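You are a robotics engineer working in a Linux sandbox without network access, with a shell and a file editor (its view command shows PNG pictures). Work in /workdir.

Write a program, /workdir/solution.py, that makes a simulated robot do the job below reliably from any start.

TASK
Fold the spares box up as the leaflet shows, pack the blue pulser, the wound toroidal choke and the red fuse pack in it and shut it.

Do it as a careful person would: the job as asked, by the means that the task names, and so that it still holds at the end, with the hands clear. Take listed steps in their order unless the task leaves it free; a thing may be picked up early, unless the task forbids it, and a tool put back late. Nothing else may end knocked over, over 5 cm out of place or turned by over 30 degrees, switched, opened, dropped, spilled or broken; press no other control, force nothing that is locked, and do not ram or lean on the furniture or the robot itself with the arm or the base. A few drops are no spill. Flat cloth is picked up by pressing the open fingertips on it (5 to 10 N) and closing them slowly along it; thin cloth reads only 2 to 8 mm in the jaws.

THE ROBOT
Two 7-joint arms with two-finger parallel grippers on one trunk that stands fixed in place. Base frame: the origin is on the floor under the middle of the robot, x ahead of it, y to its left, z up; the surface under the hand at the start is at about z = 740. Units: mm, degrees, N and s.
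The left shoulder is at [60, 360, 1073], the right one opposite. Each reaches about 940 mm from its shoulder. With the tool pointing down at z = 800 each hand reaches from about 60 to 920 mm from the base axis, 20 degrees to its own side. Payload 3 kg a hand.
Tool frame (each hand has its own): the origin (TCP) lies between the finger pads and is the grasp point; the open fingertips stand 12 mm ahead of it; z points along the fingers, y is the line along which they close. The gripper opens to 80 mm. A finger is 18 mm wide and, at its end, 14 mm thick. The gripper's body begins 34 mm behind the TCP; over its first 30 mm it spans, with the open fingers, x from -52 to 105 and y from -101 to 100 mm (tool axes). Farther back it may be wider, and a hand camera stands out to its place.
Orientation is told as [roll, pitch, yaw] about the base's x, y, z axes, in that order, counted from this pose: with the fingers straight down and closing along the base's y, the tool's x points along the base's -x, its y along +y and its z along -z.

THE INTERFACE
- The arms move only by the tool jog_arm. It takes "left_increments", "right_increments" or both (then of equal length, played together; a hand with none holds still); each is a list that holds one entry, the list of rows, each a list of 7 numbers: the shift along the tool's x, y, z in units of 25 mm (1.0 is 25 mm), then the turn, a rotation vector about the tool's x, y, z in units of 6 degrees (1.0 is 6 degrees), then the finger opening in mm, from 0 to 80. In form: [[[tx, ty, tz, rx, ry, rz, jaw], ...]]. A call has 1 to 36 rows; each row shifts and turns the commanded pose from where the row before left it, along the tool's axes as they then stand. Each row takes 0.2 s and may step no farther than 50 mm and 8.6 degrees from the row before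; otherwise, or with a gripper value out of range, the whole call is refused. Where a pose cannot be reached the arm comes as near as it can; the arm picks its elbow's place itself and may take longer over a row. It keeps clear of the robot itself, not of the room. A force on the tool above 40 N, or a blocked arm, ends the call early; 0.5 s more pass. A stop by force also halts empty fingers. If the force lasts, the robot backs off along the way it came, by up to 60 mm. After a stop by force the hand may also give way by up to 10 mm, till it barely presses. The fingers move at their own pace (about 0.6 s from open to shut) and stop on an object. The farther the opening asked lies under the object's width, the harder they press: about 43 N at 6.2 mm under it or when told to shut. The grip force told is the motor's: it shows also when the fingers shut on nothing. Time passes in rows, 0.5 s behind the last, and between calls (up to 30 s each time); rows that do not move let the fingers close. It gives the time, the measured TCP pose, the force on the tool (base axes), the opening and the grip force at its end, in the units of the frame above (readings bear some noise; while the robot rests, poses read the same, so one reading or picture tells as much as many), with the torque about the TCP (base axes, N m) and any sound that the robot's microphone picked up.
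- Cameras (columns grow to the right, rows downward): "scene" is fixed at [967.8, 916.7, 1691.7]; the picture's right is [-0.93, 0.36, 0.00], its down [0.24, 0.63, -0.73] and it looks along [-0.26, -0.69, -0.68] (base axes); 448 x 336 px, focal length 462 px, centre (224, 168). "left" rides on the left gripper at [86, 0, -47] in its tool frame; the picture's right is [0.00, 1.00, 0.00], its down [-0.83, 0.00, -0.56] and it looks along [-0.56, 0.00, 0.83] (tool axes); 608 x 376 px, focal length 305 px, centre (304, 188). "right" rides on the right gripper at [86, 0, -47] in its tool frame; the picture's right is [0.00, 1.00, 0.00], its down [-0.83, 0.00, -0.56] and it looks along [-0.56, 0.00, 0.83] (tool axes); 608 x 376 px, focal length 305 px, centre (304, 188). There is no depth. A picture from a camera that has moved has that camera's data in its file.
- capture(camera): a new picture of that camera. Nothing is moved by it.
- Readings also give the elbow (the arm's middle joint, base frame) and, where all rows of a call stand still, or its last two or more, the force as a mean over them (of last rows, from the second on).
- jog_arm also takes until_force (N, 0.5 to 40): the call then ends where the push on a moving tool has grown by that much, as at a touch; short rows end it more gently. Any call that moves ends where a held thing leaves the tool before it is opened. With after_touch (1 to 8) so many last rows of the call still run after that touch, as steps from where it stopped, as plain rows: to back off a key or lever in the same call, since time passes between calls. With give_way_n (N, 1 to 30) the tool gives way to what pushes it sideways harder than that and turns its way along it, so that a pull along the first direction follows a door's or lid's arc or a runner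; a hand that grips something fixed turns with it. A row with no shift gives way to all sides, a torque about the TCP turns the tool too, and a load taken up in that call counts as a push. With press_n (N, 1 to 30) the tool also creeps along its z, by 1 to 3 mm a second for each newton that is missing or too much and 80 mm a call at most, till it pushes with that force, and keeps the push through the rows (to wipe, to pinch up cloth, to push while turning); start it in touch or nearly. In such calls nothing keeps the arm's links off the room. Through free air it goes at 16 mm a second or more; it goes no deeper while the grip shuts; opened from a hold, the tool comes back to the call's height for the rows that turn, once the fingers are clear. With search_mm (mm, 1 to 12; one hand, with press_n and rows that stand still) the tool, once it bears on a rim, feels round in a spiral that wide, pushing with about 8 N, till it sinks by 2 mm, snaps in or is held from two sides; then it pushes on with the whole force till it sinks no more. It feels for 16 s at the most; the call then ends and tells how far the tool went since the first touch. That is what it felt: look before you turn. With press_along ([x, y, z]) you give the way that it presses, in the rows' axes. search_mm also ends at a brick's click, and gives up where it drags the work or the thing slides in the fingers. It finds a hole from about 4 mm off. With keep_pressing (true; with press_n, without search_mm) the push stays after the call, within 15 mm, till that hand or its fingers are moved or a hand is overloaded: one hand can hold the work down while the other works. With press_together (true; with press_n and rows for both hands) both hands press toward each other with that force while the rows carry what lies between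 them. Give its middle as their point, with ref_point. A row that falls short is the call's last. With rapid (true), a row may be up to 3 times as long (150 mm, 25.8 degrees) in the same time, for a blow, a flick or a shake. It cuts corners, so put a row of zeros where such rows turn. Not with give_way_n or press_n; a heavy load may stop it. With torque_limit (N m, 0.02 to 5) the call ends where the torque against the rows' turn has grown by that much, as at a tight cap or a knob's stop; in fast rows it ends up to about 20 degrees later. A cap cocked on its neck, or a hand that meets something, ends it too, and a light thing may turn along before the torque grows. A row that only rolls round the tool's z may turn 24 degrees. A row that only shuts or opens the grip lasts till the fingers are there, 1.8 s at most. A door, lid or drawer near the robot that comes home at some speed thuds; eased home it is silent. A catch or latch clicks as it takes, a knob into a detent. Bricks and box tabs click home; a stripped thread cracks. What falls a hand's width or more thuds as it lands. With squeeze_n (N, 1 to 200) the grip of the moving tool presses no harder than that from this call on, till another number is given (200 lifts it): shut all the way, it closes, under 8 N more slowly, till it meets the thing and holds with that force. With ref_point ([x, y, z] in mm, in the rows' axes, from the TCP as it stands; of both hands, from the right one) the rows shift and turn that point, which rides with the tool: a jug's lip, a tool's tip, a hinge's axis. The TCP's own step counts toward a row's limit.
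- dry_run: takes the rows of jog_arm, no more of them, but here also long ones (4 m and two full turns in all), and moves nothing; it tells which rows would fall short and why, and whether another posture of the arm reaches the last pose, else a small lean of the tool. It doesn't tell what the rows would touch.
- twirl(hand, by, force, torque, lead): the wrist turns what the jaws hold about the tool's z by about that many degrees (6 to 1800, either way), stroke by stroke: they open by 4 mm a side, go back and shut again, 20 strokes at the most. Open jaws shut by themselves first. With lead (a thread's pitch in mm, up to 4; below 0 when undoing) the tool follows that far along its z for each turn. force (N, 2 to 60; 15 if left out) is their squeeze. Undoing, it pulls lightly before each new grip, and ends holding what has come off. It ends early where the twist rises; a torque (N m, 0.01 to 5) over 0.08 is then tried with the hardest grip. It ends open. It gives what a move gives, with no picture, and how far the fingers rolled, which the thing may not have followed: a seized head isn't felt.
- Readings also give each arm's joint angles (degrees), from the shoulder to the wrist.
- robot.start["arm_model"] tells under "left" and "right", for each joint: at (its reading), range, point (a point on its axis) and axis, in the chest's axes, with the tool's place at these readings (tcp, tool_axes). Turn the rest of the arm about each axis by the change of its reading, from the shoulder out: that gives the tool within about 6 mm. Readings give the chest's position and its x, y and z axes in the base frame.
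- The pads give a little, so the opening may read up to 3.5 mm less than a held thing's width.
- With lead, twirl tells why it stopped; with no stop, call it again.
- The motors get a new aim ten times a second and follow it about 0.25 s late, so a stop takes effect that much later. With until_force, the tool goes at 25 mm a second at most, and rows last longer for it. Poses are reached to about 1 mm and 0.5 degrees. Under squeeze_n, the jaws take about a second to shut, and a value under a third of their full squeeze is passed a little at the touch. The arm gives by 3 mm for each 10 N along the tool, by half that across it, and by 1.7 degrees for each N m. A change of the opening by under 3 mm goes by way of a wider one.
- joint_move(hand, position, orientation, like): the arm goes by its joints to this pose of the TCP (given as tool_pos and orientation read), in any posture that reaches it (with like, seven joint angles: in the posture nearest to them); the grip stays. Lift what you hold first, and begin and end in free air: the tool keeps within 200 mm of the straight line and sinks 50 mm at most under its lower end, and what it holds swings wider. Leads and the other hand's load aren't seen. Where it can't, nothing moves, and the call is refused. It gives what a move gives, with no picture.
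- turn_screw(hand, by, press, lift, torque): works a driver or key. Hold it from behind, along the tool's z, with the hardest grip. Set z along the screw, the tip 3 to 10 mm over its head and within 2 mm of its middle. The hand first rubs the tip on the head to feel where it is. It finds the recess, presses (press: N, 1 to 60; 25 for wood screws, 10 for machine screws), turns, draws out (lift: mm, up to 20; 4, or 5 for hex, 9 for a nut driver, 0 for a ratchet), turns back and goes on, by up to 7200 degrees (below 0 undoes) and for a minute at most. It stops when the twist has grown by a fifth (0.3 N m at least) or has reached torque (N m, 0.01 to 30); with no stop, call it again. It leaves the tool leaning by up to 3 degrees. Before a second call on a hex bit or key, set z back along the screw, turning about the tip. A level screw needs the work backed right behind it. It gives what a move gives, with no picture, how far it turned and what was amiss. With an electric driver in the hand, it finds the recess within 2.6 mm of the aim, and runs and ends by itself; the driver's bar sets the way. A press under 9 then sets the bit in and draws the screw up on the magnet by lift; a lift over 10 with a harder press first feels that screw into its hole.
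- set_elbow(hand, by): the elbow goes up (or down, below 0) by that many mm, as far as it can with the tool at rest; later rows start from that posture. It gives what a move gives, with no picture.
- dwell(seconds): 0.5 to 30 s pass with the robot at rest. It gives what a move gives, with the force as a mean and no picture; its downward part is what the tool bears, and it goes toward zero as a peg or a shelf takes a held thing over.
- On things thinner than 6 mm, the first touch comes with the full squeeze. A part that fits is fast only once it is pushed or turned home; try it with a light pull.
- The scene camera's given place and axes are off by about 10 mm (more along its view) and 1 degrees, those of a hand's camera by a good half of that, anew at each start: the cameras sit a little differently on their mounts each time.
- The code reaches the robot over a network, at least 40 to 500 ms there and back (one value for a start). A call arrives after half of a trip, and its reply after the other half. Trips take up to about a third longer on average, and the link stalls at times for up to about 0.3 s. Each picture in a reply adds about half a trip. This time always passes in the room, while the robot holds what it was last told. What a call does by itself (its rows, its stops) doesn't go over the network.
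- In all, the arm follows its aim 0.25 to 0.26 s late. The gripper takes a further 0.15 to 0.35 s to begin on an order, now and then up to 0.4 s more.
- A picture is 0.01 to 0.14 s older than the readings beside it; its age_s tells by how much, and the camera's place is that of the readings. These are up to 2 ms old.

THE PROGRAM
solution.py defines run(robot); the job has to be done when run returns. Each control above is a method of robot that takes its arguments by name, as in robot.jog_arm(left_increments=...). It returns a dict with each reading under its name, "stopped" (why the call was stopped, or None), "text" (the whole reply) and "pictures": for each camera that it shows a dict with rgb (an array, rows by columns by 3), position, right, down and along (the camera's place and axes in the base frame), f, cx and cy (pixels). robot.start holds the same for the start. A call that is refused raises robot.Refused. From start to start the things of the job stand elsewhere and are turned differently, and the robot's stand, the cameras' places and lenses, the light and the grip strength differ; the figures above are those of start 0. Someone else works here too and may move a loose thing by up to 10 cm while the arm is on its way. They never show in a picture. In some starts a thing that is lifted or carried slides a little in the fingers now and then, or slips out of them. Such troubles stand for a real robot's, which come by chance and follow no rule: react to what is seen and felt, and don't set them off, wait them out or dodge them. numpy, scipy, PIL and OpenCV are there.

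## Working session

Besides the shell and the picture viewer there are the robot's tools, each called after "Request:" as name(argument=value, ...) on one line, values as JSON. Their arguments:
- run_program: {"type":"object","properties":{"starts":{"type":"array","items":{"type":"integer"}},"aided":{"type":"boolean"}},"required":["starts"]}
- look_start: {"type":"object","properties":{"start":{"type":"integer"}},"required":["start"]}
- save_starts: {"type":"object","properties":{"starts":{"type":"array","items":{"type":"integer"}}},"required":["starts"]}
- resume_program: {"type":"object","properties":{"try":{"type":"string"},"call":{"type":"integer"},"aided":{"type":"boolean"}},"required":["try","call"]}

Start 0 reads:
time_s: 0.0
left_tool_pos: [605.1, 219.3, 1053.5]
left_orientation: [0.0, 0.0, 0.0]
left_force: [-0.2, 0.3, 0.1]
left_torque: [-0.02, 0.03, 0.01]
left_width: 80.3
left_finger_force: 0.1
left_joint angles: [9.5, 3.5, 5.0, 116.8, -0.4, 59.7, 14.7]
left_elbow: [160.8, 337.3, 1383.3]
right_tool_pos: [536.8, -187.6, 1077.9]
right_orientation: [0.0, 0.0, 0.0]
right_force: [-0.4, 0.8, 0.6]
right_torque: [0.03, 0.02, -0.02]
right_width: 79.9
right_finger_force: 0.2
right_joint angles: [13.5, -7.2, 6.2, 125.8, 0.9, 61.3, 19.2]
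right_elbow: [97.5, -341.6, 1396.0]
chest position: [0.1, -0.1, 1072.9]
chest axes: [[1.0, 0.0, 0.0], [0.0, 1.0, 0.0], [0.0, 0.0, 1.0]]
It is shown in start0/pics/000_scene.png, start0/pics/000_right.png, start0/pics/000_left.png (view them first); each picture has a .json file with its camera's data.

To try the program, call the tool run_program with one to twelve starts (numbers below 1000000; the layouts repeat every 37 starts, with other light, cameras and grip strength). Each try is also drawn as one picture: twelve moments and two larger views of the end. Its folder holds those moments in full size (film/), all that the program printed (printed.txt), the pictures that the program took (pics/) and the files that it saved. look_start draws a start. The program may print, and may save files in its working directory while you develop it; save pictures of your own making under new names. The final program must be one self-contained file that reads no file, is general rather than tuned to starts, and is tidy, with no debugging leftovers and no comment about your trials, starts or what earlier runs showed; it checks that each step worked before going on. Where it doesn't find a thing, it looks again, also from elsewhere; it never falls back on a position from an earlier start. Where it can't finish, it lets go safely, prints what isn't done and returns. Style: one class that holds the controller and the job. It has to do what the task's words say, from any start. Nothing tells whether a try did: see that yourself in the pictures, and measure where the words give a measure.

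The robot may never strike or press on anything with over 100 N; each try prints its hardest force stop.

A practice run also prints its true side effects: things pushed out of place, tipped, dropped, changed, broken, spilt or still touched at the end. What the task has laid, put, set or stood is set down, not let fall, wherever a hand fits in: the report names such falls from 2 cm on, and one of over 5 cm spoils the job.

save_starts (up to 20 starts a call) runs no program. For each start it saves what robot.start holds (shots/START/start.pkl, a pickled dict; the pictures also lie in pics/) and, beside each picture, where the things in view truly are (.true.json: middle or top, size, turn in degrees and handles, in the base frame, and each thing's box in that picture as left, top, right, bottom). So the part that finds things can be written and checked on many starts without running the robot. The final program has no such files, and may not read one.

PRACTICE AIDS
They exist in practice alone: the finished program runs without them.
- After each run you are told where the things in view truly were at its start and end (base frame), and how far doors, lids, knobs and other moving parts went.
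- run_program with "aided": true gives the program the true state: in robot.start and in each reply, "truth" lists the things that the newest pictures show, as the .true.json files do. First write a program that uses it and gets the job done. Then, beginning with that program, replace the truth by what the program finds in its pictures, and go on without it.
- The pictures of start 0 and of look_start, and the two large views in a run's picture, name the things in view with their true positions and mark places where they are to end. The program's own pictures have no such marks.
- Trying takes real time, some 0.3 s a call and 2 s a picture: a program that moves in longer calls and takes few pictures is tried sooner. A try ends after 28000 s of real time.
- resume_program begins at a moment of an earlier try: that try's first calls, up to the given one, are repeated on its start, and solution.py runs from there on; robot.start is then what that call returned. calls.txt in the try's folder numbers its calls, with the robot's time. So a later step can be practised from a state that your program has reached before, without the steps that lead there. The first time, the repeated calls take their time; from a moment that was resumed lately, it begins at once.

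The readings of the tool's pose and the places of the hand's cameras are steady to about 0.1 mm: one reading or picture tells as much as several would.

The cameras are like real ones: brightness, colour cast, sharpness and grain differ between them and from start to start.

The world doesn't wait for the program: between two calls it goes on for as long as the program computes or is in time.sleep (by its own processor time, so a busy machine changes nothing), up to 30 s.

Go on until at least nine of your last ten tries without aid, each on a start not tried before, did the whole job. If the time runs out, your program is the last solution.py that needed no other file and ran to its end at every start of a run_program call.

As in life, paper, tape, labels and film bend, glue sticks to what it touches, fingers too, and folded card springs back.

```bash
cd /workdir; ls -laR . | head -50; cat start0/pics/*.json; nproc; python3 -V
```

```text
.:
total 16
drwxr-xr-x  4 agent agent 4096 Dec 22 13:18 .
drwxr-xr-x 22 root  root  4096 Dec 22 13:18 ..
drwxr-xr-x  2 agent agent 4096 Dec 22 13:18 pics
drwxr-xr-x  3 agent agent 4096 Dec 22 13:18 start0

./pics:
total 8
drwxr-xr-x 2 agent agent 4096 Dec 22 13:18 .
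drwxr-xr-x 4 agent agent 4096 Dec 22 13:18 ..

./start0:
total 12
drwxr-xr-x 3 agent agent 4096 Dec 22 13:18 .
drwxr-xr-x 4 agent agent 4096 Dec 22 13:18 ..
drwxr-xr-x 2 agent agent 4096 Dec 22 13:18 pics

./start0/pics:
total 868
drwxr-xr-x 2 agent agent   4096 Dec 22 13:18 .
drwxr-xr-x 3 agent agent   4096 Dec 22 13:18 ..
-rw-r--r-- 1 agent agent    195 Jan  1  1970 000_left.json
-rw-r--r-- 1 agent agent 321412 Jan  1  1970 000_left.png
-rw-r--r-- 1 agent agent    196 Jan  1  1970 000_right.json
-rw-r--r-- 1 agent agent 292148 Jan  1  1970 000_right.png
-rw-r--r-- 1 agent agent    195 Jan  1  1970 000_scene.json
-rw-r--r-- 1 agent agent 248871 Jan  1  1970 000_scene.png
{"position": [518.7, 219.2, 1100.4], "right": [0.0007, 1.0, -0.0002], "down": [0.8274, -0.0004, 0.5617], "along": [0.5617, -0.0006, -0.8274], "f": 305.1, "cx": 304.0, "cy": 188.0, "age_s": 0.078}{"position": [451.8, -186.9, 1125.5], "right": [0.0008, 1.0, -0.0003], "down": [0.8273, -0.0005, 0.5617], "along": [0.5617, -0.0007, -0.8273], "f": 305.1, "cx": 304.0, "cy": 188.0, "age_s": 0.094}{"position": [967.8, 916.7, 1691.7], "right": [-0.9334, 0.3589, 0.0], "down": [0.2437, 0.6338, -0.7341], "along": [-0.2634, -0.6852, -0.679], "f": 461.6, "cx": 224.0, "cy": 168.0, "age_s": 0.096}2
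Python 3.13.15
```

View /workdir/start0/pics/000_scene.png

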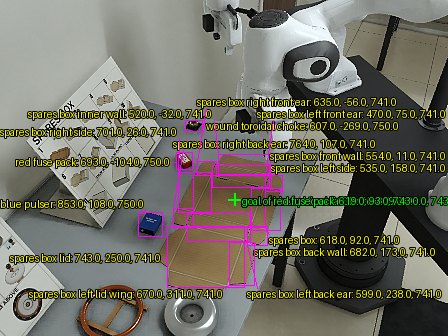

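View /workdir/start0/pics/000_right.png

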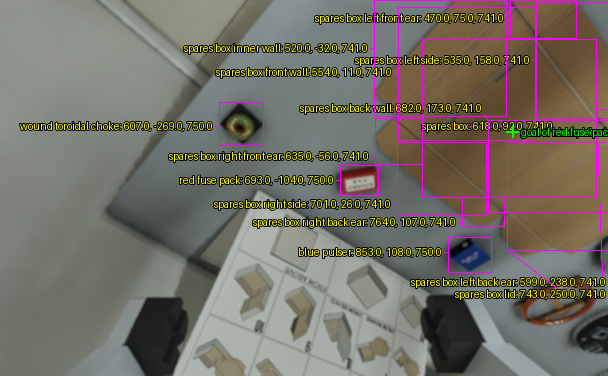

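View /workdir/start0/pics/000_left.png

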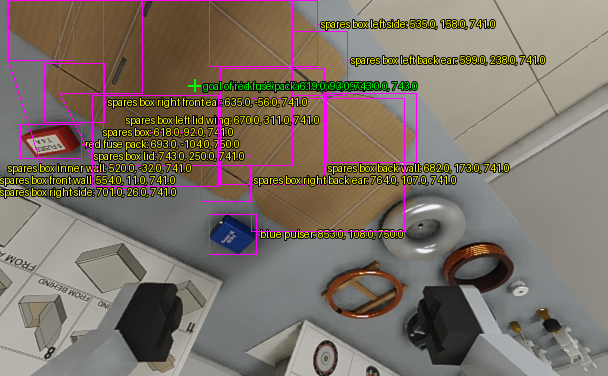

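Request:
save_starts(starts=[0,1,2,3,4,5,6,7,8,9,10,11,12,13,14,15,16,17,18,19])

```text
shots/0: start.pkl, pics/000_scene.true.json, pics/000_right.true.json, pics/000_left.true.json
shots/1: start.pkl, pics/000_scene.true.json, pics/000_right.true.json, pics/000_left.true.json
shots/2: start.pkl, pics/000_scene.true.json, pics/000_right.true.json, pics/000_left.true.json
shots/3: start.pkl, pics/000_scene.true.json, pics/000_right.true.json, pics/000_left.true.json
shots/4: start.pkl, pics/000_scene.true.json, pics/000_right.true.json, pics/000_left.true.json
shots/5: start.pkl, pics/000_scene.true.json, pics/000_right.true.json, pics/000_left.true.json
shots/6: start.pkl, pics/000_scene.true.json, pics/000_right.true.json, pics/000_left.true.json
start 7: the simulator could not run this start; take another
shots/8: start.pkl, pics/000_scene.true.json, pics/000_right.true.json, pics/000_left.true.json
shots/9: start.pkl, pics/000_scene.true.json, pics/000_right.true.json, pics/000_left.true.json
shots/10: start.pkl, pics/000_scene.true.json, pics/000_right.true.json, pics/000_left.true.json
shots/11: start.pkl, pics/000_scene.true.json, pics/000_right.true.json, pics/000_left.true.json
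shots/12: start.pkl, pics/000_scene.true.json, pics/000_right.true.json, pics/000_left.true.json
shots/13: start.pkl, pics/000_scene.true.json, pics/000_right.true.json, pics/000_left.true.json
shots/14: start.pkl, pics/000_scene.true.json, pics/000_right.true.json, pics/000_left.true.json
shots/15: start.pkl, pics/000_scene.true.json, pics/000_right.true.json, pics/000_left.true.json
shots/16: start.pkl, pics/000_scene.true.json, pics/000_right.true.json, pics/000_left.true.json
shots/17: start.pkl, pics/000_scene.true.json, pics/000_right.true.json, pics/000_left.true.json
shots/18: start.pkl, pics/000_scene.true.json, pics/000_right.true.json, pics/000_left.true.json
shots/19: start.pkl, pics/000_scene.true.json, pics/000_right.true.json, pics/000_left.true.json
```

```bash
cd /workdir; ls -R shots/0; cat shots/0/pics/*scene.true.json
```

```text
shots/0:
pics
start.pkl

shots/0/pics:
000_left.json
000_left.png
000_left.true.json
000_right.json
000_right.png
000_right.true.json
000_scene.json
000_scene.png
000_scene.true.json
{"time_s": 0.0, "things": [{"name": "spares box", "centre": [618.0, 92.0, 741.0], "size": [163.0, 158.0, 3.0], "yaw": -38.0, "tilt": 0, "foot_top_z": [740.0, 743.0], "box": [193, 175, 265, 227]}, {"name": "blue pulser", "centre": [853.0, 108.0, 750.0], "size": [46.0, 55.0, 21.0], "yaw": -40.0, "tilt": 0, "foot_top_z": [740.0, 761.0], "box": [138, 212, 162, 236]}, {"name": "spares box inside", "top": [619.0, 93.0, 743.0], "size": [136.0, 121.0], "yaw": -38.0}, {"name": "wound toroidal choke", "centre": [607.0, -269.0, 750.0], "size": [42.0, 42.0, 20.0], "yaw": 133.0, "tilt": 0, "foot_top_z": [740.0, 760.0], "box": [185, 120, 202, 131]}, {"name": "red fuse pack", "centre": [693.0, -104.0, 750.0], "size": [52.0, 30.0, 20.0], "yaw": -79.0, "tilt":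 0, "foot_top_z": [740.0, 760.0], "box": [176, 152, 192, 169]}, {"name": "spares box left back ear", "centre": [599.0, 238.0, 741.0], "handles": [[619.0, 248.0, 741.0]], "moves": "turns", "axis": [0.78, -0.62, 0.0], "pivot": [581.0, 217.0, 741.0], "now": 0.0, "shut_open": [90.0, 0.0], "box": [247, 226, 267, 245]}, {"name": "spares box back wall", "centre": [682.0, 173.0, 741.0], "moves": "turns", "axis": [0.78, -0.62, 0.0], "pivot": [667.0, 154.0, 741.0], "now": -0.0, "shut_open": [90.0, 0.0], "box": [187, 213, 250, 241]}, {"name": "spares box left side", "centre": [535.0, 158.0, 741.0], "moves": "turns", "axis": [0.62, 0.78, 0.0], "pivot": [554.0, 143.0, 741.0], "now": 0.0, "shut_open": [90.0, 0.0], "box": [251, 188, 280, 230]}, {"name": "spares box left lid wing", "centre": [670.0, 311.0, 741.0], "handles": [[666.0, 328.0, 741.0]], "moves": "turns", "axis": [0.62, 0.78, 0.0], "pivot": [682.0, 298.0, 741.0], "now": 0.0, "shut_open": [90.0, 0.0], "box": [229, 242, 254, 285]}, {"name": "spares box lid", "centre": [743.0, 250.0, 741.0], "moves": "turns", "axis": [0.78, -0.62, 0.0], "pivot": [697.0, 192.0, 741.0], "now": 0.0, "shut_open": [90.0, 0.0], "box": [167, 226, 244, 287]}, {"name": "spares box right back ear", "centre": [764.0, 107.0, 741.0], "handles": [[774.0, 126.0, 741.0]], "moves": "turns", "axis": [0.78, -0.62, 0.0], "pivot": [748.0, 85.0, 741.0], "now": 0.0, "shut_open": [90.0, 0.0], "box": [173, 208, 193, 227]}, {"name": "spares box left front ear", "centre": [470.0, 75.0, 741.0], "handles": [[463.0, 51.0, 741.0]], "moves": "turns", "axis": [-0.78, 0.62, 0.0], "pivot": [487.0, 99.0, 741.0], "now": -0.0, "shut_open": [90.0, 0.0], "box": [265, 175, 282, 191]}, {"name": "spares box inner wall", "centre": [520.0, -32.0, 741.0], "handles": [[510.0, -44.0, 741.0]],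 "moves": "turns", "axis": [-0.78, 0.62, 0.0], "pivot": [535.0, -13.0, 741.0], "now": 0.0, "shut_open": [90.0, 0.0], "box": [218, 154, 270, 174]}, {"name": "spares box right front ear", "centre": [635.0, -56.0, 741.0], "handles": [[618.0, -71.0, 741.0]], "moves": "turns", "axis": [-0.78, 0.62, 0.0], "pivot": [654.0, -33.0, 741.0], "now": -0.0, "shut_open": [90.0, 0.0], "box": [197, 161, 216, 175]}, {"name": "spares box front wall", "centre": [554.0, 11.0, 741.0], "moves": "turns", "axis": [-0.78, 0.62, 0.0], "pivot": [569.0, 30.0, 741.0], "now": -0.0, "shut_open": [90.0, 0.0], "box": [212, 165, 269, 187]}, {"name": "spares box right side", "centre": [701.0, 26.0, 741.0], "moves": "turns", "axis": [-0.62, -0.78, 0.0], "pivot": [682.0, 41.0, 741.0], "now": 0.0, "shut_open": [90.0, 0.0], "box": [178, 172, 211, 212]}]}
```

```bash
cd /workdir; python3 -c "
import json,pickle
for c in ['scene','left','right']:
    print(c)
    for t in json.load(open(f'shots/0/pics/000_{c}.true.json'))['things']: print('  ',t)
s=pickle.load(open('shots/0/start.pkl','rb'))
for k,v in s.items():
    if k!='pictures': print(k,v)
print({k:list(v) for k,v in s['pictures'].items()})
"
python3 -c "
from PIL import Image
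for s in [0]:
  for c in ['scene','left','right']:
    im=Image.open(f'shots/{s}/pics/000_{c}.png'); im.resize((im.width*3,im.height*3),Image.LANCZOS).save(f'pics/s{s}_{c}.png')
"; pip list 2>/dev/null
```

```text
scene
   {'name': 'spares box', 'centre': [618.0, 92.0, 741.0], 'size': [163.0, 158.0, 3.0], 'yaw': -38.0, 'tilt': 0, 'foot_top_z': [740.0, 743.0], 'box': [193, 175, 265, 227]}
   {'name': 'blue pulser', 'centre': [853.0, 108.0, 750.0], 'size': [46.0, 55.0, 21.0], 'yaw': -40.0, 'tilt': 0, 'foot_top_z': [740.0, 761.0], 'box': [138, 212, 162, 236]}
   {'name': 'spares box inside', 'top': [619.0, 93.0, 743.0], 'size': [136.0, 121.0], 'yaw': -38.0}
   {'name': 'wound toroidal choke', 'centre': [607.0, -269.0, 750.0], 'size': [42.0, 42.0, 20.0], 'yaw': 133.0, 'tilt': 0, 'foot_top_z': [740.0, 760.0], 'box': [185, 120, 202, 131]}
   {'name': 'red fuse pack', 'centre': [693.0, -104.0, 750.0], 'size': [52.0, 30.0, 20.0], 'yaw': -79.0, 'tilt': 0, 'foot_top_z': [740.0, 760.0], 'box': [176, 152, 192, 169]}
   {'name': 'spares box left back ear', 'centre': [599.0, 238.0, 741.0], 'handles': [[619.0, 248.0, 741.0]], 'moves': 'turns', 'axis': [0.78, -0.62, 0.0], 'pivot': [581.0, 217.0, 741.0], 'now': 0.0, 'shut_open': [90.0, 0.0], 'box': [247, 226, 267, 245]}
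   {'name': 'spares box back wall', 'centre': [682.0, 173.0, 741.0], 'moves': 'turns', 'axis': [0.78, -0.62, 0.0], 'pivot': [667.0, 154.0, 741.0], 'now': -0.0, 'shut_open': [90.0, 0.0], 'box': [187, 213, 250, 241]}
   {'name': 'spares box left side', 'centre': [535.0, 158.0, 741.0], 'moves': 'turns', 'axis': [0.62, 0.78, 0.0], 'pivot': [554.0, 143.0, 741.0], 'now': 0.0, 'shut_open': [90.0, 0.0], 'box': [251, 188, 280, 230]}
   {'name': 'spares box left lid wing', 'centre': [670.0, 311.0, 741.0], 'handles': [[666.0, 328.0, 741.0]], 'moves': 'turns', 'axis': [0.62, 0.78, 0.0], 'pivot': [682.0, 298.0, 741.0], 'now': 0.0, 'shut_open': [90.0, 0.0], 'box': [229, 242, 254, 285]}
   {'name': 'spares box lid', 'centre': [743.0, 250.0, 741.0], 'moves': 'turns', 'axis': [0.78, -0.62, 0.0], 'pivot': [697.0, 192.0, 741.0], 'now': 0.0, 'shut_open': [90.0, 0.0], 'box': [167, 226, 244, 287]}
   {'name': 'spares box right back ear', 'centre': [764.0, 107.0, 741.0], 'handles': [[774.0, 126.0, 741.0]], 'moves': 'turns', 'axis': [0.78, -0.62, 0.0], 'pivot': [748.0, 85.0, 741.0], 'now': 0.0, 'shut_open': [90.0, 0.0], 'box': [173, 208, 193, 227]}
   {'name': 'spares box left front ear', 'centre': [470.0, 75.0, 741.0], 'handles': [[463.0, 51.0, 741.0]], 'moves': 'turns', 'axis': [-0.78, 0.62, 0.0], 'pivot': [487.0, 99.0, 741.0], 'now': -0.0, 'shut_open': [90.0, 0.0], 'box': [265, 175, 282, 191]}
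   {'name': 'spares box inner wall', 'centre': [520.0, -32.0, 741.0], 'handles': [[510.0, -44.0, 741.0]], 'moves': 'turns', 'axis': [-0.78, 0.62, 0.0], 'pivot': [535.0, -13.0, 741.0], 'now': 0.0, 'shut_open': [90.0, 0.0], 'box': [218, 154, 270, 174]}
   {'name': 'spares box right front ear', 'centre': [635.0, -56.0, 741.0], 'handles': [[618.0, -71.0, 741.0]], 'moves': 'turns', 'axis': [-0.78, 0.62, 0.0], 'pivot': [654.0, -33.0, 741.0], 'now': -0.0, 'shut_open': [90.0, 0.0], 'box': [197, 161, 216, 175]}
   {'name': 'spares box front wall', 'centre': [554.0, 11.0, 741.0], 'moves': 'turns', 'axis': [-0.78, 0.62, 0.0], 'pivot': [569.0, 30.0, 741.0], 'now': -0.0, 'shut_open': [90.0, 0.0], 'box': [212, 165, 269, 187]}
   {'name': 'spares box right side', 'centre': [701.0, 26.0, 741.0], 'moves': 'turns', 'axis': [-0.62, -0.78, 0.0], 'pivot': [682.0, 41.0, 741.0], 'now': 0.0, 'shut_open': [90.0, 0.0], 'box': [178, 172, 211, 212]}
left
   {'name': 'spares box', 'centre': [618.0, 92.0, 741.0], 'size': [163.0, 158.0, 3.0], 'yaw': -38.0, 'tilt': 0, 'foot_top_z': [740.0, 743.0], 'box': [103, 0, 292, 165]}
   {'name': 'blue pulser', 'centre': [853.0, 108.0, 750.0], 'size': [46.0, 55.0, 21.0], 'yaw': -40.0, 'tilt': 0, 'foot_top_z': [740.0, 761.0], 'box': [209, 214, 256, 254]}
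   {'name': 'spares box inside', 'top': [619.0, 93.0, 743.0], 'size': [136.0, 121.0], 'yaw': -38.0}
   {'name': 'wound toroidal choke', 'centre': [607.0, -269.0, 750.0], 'size': [42.0, 42.0, 20.0], 'yaw': 133.0, 'tilt': 0, 'foot_top_z': [740.0, 760.0]}
   {'name': 'red fuse pack', 'centre': [693.0, -104.0, 750.0], 'size': [52.0, 30.0, 20.0], 'yaw': -79.0, 'tilt': 0, 'foot_top_z': [740.0, 760.0], 'box': [20, 124, 81, 158]}
   {'name': 'spares box left back ear', 'centre': [599.0, 238.0, 741.0], 'handles': [[619.0, 248.0, 741.0]], 'moves': 'turns', 'axis': [0.78, -0.62, 0.0], 'pivot': [581.0, 217.0, 741.0], 'now': 0.0, 'shut_open': [90.0, 0.0], 'box': [291, 31, 347, 95]}
   {'name': 'spares box back wall', 'centre': [682.0, 173.0, 741.0], 'moves': 'turns', 'axis': [0.78, -0.62, 0.0], 'pivot': [667.0, 154.0, 741.0], 'now': -0.0, 'shut_open': [90.0, 0.0], 'box': [220, 68, 324, 184]}
   {'name': 'spares box left side', 'centre': [535.0, 158.0, 741.0], 'moves': 'turns', 'axis': [0.62, 0.78, 0.0], 'pivot': [554.0, 143.0, 741.0], 'now': 0.0, 'shut_open': [90.0, 0.0], 'box': [209, 0, 317, 66]}
   {'name': 'spares box left lid wing', 'centre': [670.0, 311.0, 741.0], 'handles': [[666.0, 328.0, 741.0]], 'moves': 'turns', 'axis': [0.62, 0.78, 0.0], 'pivot': [682.0, 298.0, 741.0], 'now': 0.0, 'shut_open': [90.0, 0.0], 'box': [326, 93, 416, 162]}
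   {'name': 'spares box lid', 'centre': [743.0, 250.0, 741.0], 'moves': 'turns', 'axis': [0.78, -0.62, 0.0], 'pivot': [697.0, 192.0, 741.0], 'now': 0.0, 'shut_open': [90.0, 0.0], 'box': [251, 98, 404, 231]}
   {'name': 'spares box right back ear', 'centre': [764.0, 107.0, 741.0], 'handles': [[774.0, 126.0, 741.0]], 'moves': 'turns', 'axis': [0.78, -0.62, 0.0], 'pivot': [748.0, 85.0, 741.0], 'now': 0.0, 'shut_open': [90.0, 0.0], 'box': [201, 165, 250, 201]}
   {'name': 'spares box left front ear', 'centre': [470.0, 75.0, 741.0], 'handles': [[463.0, 51.0, 741.0]], 'moves': 'turns', 'axis': [-0.78, 0.62, 0.0], 'pivot': [487.0, 99.0, 741.0], 'now': -0.0, 'shut_open': [90.0, 0.0]}
   {'name': 'spares box inner wall', 'centre': [520.0, -32.0, 741.0], 'handles': [[510.0, -44.0, 741.0]], 'moves': 'turns', 'axis': [-0.78, 0.62, 0.0], 'pivot': [535.0, -13.0, 741.0], 'now': 0.0, 'shut_open': [90.0, 0.0], 'box': [8, 0, 73, 60]}
   {'name': 'spares box right front ear', 'centre': [635.0, -56.0, 741.0], 'handles': [[618.0, -71.0, 741.0]], 'moves': 'turns', 'axis': [-0.78, 0.62, 0.0], 'pivot': [654.0, -33.0, 741.0], 'now': -0.0, 'shut_open': [90.0, 0.0], 'box': [44, 63, 104, 122]}
   {'name': 'spares box front wall', 'centre': [554.0, 11.0, 741.0], 'moves': 'turns', 'axis': [-0.78, 0.62, 0.0], 'pivot': [569.0, 30.0, 741.0], 'now': -0.0, 'shut_open': [90.0, 0.0], 'box': [59, 0, 142, 93]}
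   {'name': 'spares box right side', 'centre': [701.0, 26.0, 741.0], 'moves': 'turns', 'axis': [-0.62, -0.78, 0.0], 'pivot': [682.0, 41.0, 741.0], 'now': 0.0, 'shut_open': [90.0, 0.0], 'box': [92, 95, 218, 186]}
right
   {'name': 'spares box', 'centre': [618.0, 92.0, 741.0], 'size': [163.0, 158.0, 3.0], 'yaw': -38.0, 'tilt': 0, 'foot_top_z': [740.0, 743.0], 'box': [422, 39, 596, 197]}
   {'name': 'blue pulser', 'centre': [853.0, 108.0, 750.0], 'size': [46.0, 55.0, 21.0], 'yaw': -40.0, 'tilt': 0, 'foot_top_z': [740.0, 761.0], 'box': [448, 237, 491, 272]}
   {'name': 'spares box inside', 'top': [619.0, 93.0, 743.0], 'size': [136.0, 121.0], 'yaw': -38.0}
   {'name': 'wound toroidal choke', 'centre': [607.0, -269.0, 750.0], 'size': [42.0, 42.0, 20.0], 'yaw': 133.0, 'tilt': 0, 'foot_top_z': [740.0, 760.0], 'box': [219, 102, 263, 145]}
   {'name': 'red fuse pack', 'centre': [693.0, -104.0, 750.0], 'size': [52.0, 30.0, 20.0], 'yaw': -79.0, 'tilt': 0, 'foot_top_z': [740.0, 760.0], 'box': [340, 165, 378, 195]}
   {'name': 'spares box left back ear', 'centre': [599.0, 238.0, 741.0], 'handles': [[619.0, 248.0, 741.0]], 'moves': 'turns', 'axis': [0.78, -0.62, 0.0], 'pivot': [581.0, 217.0, 741.0], 'now': 0.0, 'shut_open': [90.0, 0.0], 'box': [597, 109, 608, 131]}
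   {'name': 'spares box back wall', 'centre': [682.0, 173.0, 741.0], 'moves': 'turns', 'axis': [0.78, -0.62, 0.0], 'pivot': [667.0, 154.0, 741.0], 'now': -0.0, 'shut_open': [90.0, 0.0], 'box': [488, 120, 608, 212]}
   {'name': 'spares box left side', 'centre': [535.0, 158.0, 741.0], 'moves': 'turns', 'axis': [0.62, 0.78, 0.0], 'pivot': [554.0, 143.0, 741.0], 'now': 0.0, 'shut_open': [90.0, 0.0], 'box': [536, 2, 608, 118]}
   {'name': 'spares box left lid wing', 'centre': [670.0, 311.0, 741.0], 'handles': [[666.0, 328.0, 741.0]], 'moves': 'turns', 'axis': [0.62, 0.78, 0.0], 'pivot': [682.0, 298.0, 741.0], 'now': 0.0, 'shut_open': [90.0, 0.0]}
   {'name': 'spares box lid', 'centre': [743.0, 250.0, 741.0], 'moves': 'turns', 'axis': [0.78, -0.62, 0.0], 'pivot': [697.0, 192.0, 741.0], 'now': 0.0, 'shut_open': [90.0, 0.0], 'box': [507, 142, 608, 250]}
   {'name': 'spares box right back ear', 'centre': [764.0, 107.0, 741.0], 'handles': [[774.0, 126.0, 741.0]], 'moves': 'turns', 'axis': [0.78, -0.62, 0.0], 'pivot': [748.0, 85.0, 741.0], 'now': 0.0, 'shut_open': [90.0, 0.0], 'box': [462, 197, 504, 226]}
   {'name': 'spares box left front ear', 'centre': [470.0, 75.0, 741.0], 'handles': [[463.0, 51.0, 741.0]], 'moves': 'turns', 'axis': [-0.78, 0.62, 0.0], 'pivot': [487.0, 99.0, 741.0], 'now': -0.0, 'shut_open': [90.0, 0.0], 'box': [510, 0, 576, 38]}
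   {'name': 'spares box inner wall', 'centre': [520.0, -32.0, 741.0], 'handles': [[510.0, -44.0, 741.0]], 'moves': 'turns', 'axis': [-0.78, 0.62, 0.0], 'pivot': [535.0, -13.0, 741.0], 'now': 0.0, 'shut_open': [90.0, 0.0], 'box': [374, 0, 506, 116]}
   {'name': 'spares box right front ear', 'centre': [635.0, -56.0, 741.0], 'handles': [[618.0, -71.0, 741.0]], 'moves': 'turns', 'axis': [-0.78, 0.62, 0.0], 'pivot': [654.0, -33.0, 741.0], 'now': -0.0, 'shut_open': [90.0, 0.0], 'box': [375, 118, 422, 164]}
   {'name': 'spares box front wall', 'centre': [554.0, 11.0, 741.0], 'moves': 'turns', 'axis': [-0.78, 0.62, 0.0], 'pivot': [569.0, 30.0, 741.0], 'now': -0.0, 'shut_open': [90.0, 0.0], 'box': [398, 7, 535, 140]}
   {'name': 'spares box right side', 'centre': [701.0, 26.0, 741.0], 'moves': 'turns', 'axis': [-0.62, -0.78, 0.0], 'pivot': [682.0, 41.0, 741.0], 'now': 0.0, 'shut_open': [90.0, 0.0], 'box': [397, 142, 486, 215]}
stopped None
text time_s: 0.0
left_tool_pos: [605.1, 219.3, 1053.5]
left_orientation: [0.0, 0.0, 0.0]
left_force: [-0.2, 0.3, 0.1]
left_torque: [-0.02, 0.03, 0.01]
left_width: 80.3
left_finger_force: 0.1
left_joint angles: [9.5, 3.5, 5.0, 116.8, -0.4, 59.7, 14.7]
left_elbow: [160.8, 337.3, 1383.3]
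right_tool_pos: [536.8, -187.6, 1077.9]
right_orientation: [0.0, 0.0, 0.0]
right_force: [-0.4, 0.8, 0.6]
right_torque: [0.03, 0.02, -0.02]
right_width: 79.9
right_finger_force: 0.2
right_joint angles: [13.5, -7.2, 6.2, 125.8, 0.9, 61.3, 19.2]
right_elbow: [97.5, -341.6, 1396.0]
chest position: [0.1, -0.1, 1072.9]
chest axes: [[1.0, 0.0, 0.0], [0.0, 1.0, 0.0], [0.0, 0.0, 1.0]]
time_s 0.0
left_tool_pos [605.1, 219.3, 1053.5]
left_orientation [0.0, 0.0, 0.0]
left_force [-0.2, 0.3, 0.1]
left_torque [-0.02, 0.03, 0.01]
left_width 80.3
left_finger_force 0.1
left_joint angles [9.5, 3.5, 5.0, 116.8, -0.4, 59.7, 14.7]
left_elbow [160.8, 337.3, 1383.3]
right_tool_pos [536.8, -187.6, 1077.9]
right_orientation [0.0, 0.0, 0.0]
right_force [-0.4, 0.8, 0.6]
right_torque [0.03, 0.02, -0.02]
right_width 79.9
right_finger_force 0.2
right_joint angles [13.5, -7.2, 6.2, 125.8, 0.9, 61.3, 19.2]
right_elbow [97.5, -341.6, 1396.0]
chest position [0.1, -0.1, 1072.9]
chest axes [[1.0, 0.0, 0.0], [0.0, 1.0, 0.0], [0.0, 0.0, 1.0]]
arm_model {'left': {'at': [9.55, 3.55, 5.01, 116.8, -0.36, 59.67, 14.73], 'range': [[-164.0, 164.0], [-99.0, 99.0], [-164.0, 164.0], [6.0, 174.0], [-164.0, 164.0], [-33.0, 179.0], [-209.0, 119.0]], 'point': [[60.0, 360.0, 0.0], [60.0, 360.0, 0.0], [79.3, 356.8, 315.4], [159.0, 336.0, 310.3], [519.9, 241.7, 187.6], [519.9, 241.7, 187.6], [605.0, 219.3, 80.6]], 'axis': [[0.0, 0.0, -1.0], [0.1658, 0.9862, 0.0], [-0.061, 0.0103, -0.9981], [0.2512, 0.9679, -0.0054], [-0.8347, 0.2194, 0.5051], [0.2542, 0.9671, 0.0], [0.0001, 0.0, 1.0]], 'slides': [False, False, False, False, False, False, False], 'tcp': [605.0, 219.3, -19.4], 'tool_axes': [[-1.0, 0.0, 0.0001], [0.0, 1.0, 0.0], [-0.0001, 0.0, -1.0]]}, 'right': {'at': [13.49, -7.18, 6.17, 125.81, 0.88, 61.34, 19.19], 'range': [[-164.0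, 164.0], [-99.0, 99.0], [-164.0, 164.0], [6.0, 174.0], [-164.0, 164.0], [-33.0, 179.0], [-209.0, 119.0]], 'point': [[60.0, -360.0, 0.0], [60.0, -360.0, 0.0], [21.6, -369.2, 313.5], [98.7, -341.6, 323.8], [453.8, -216.6, 211.9], [453.8, -216.6, 211.9], [536.9, -187.7, 104.9]], 'axis': [[0.0, 0.0, 1.0], [-0.2333, 0.9724, 0.0], [-0.1215, -0.0291, 0.9922], [-0.3356, 0.9419, -0.0134], [0.8286, 0.2884, -0.4798], [-0.3287, 0.9444, 0.0001], [-0.0001, 0.0, -1.0]], 'slides': [False, False, False, False, False, False, False], 'tcp': [536.9, -187.7, 4.9], 'tool_axes': [[-1.0, 0.0, 0.0001], [0.0, 1.0, 0.0], [-0.0001, 0.0, -1.0]]}}
{'scene': ['position', 'right', 'down', 'along', 'f', 'cx', 'cy', 'age_s', 'rgb'], 'right': ['position', 'right', 'down', 'along', 'f', 'cx', 'cy', 'age_s', 'rgb'], 'left': ['position', 'right', 'down', 'along', 'f', 'cx', 'cy', 'age_s', 'rgb']}
```

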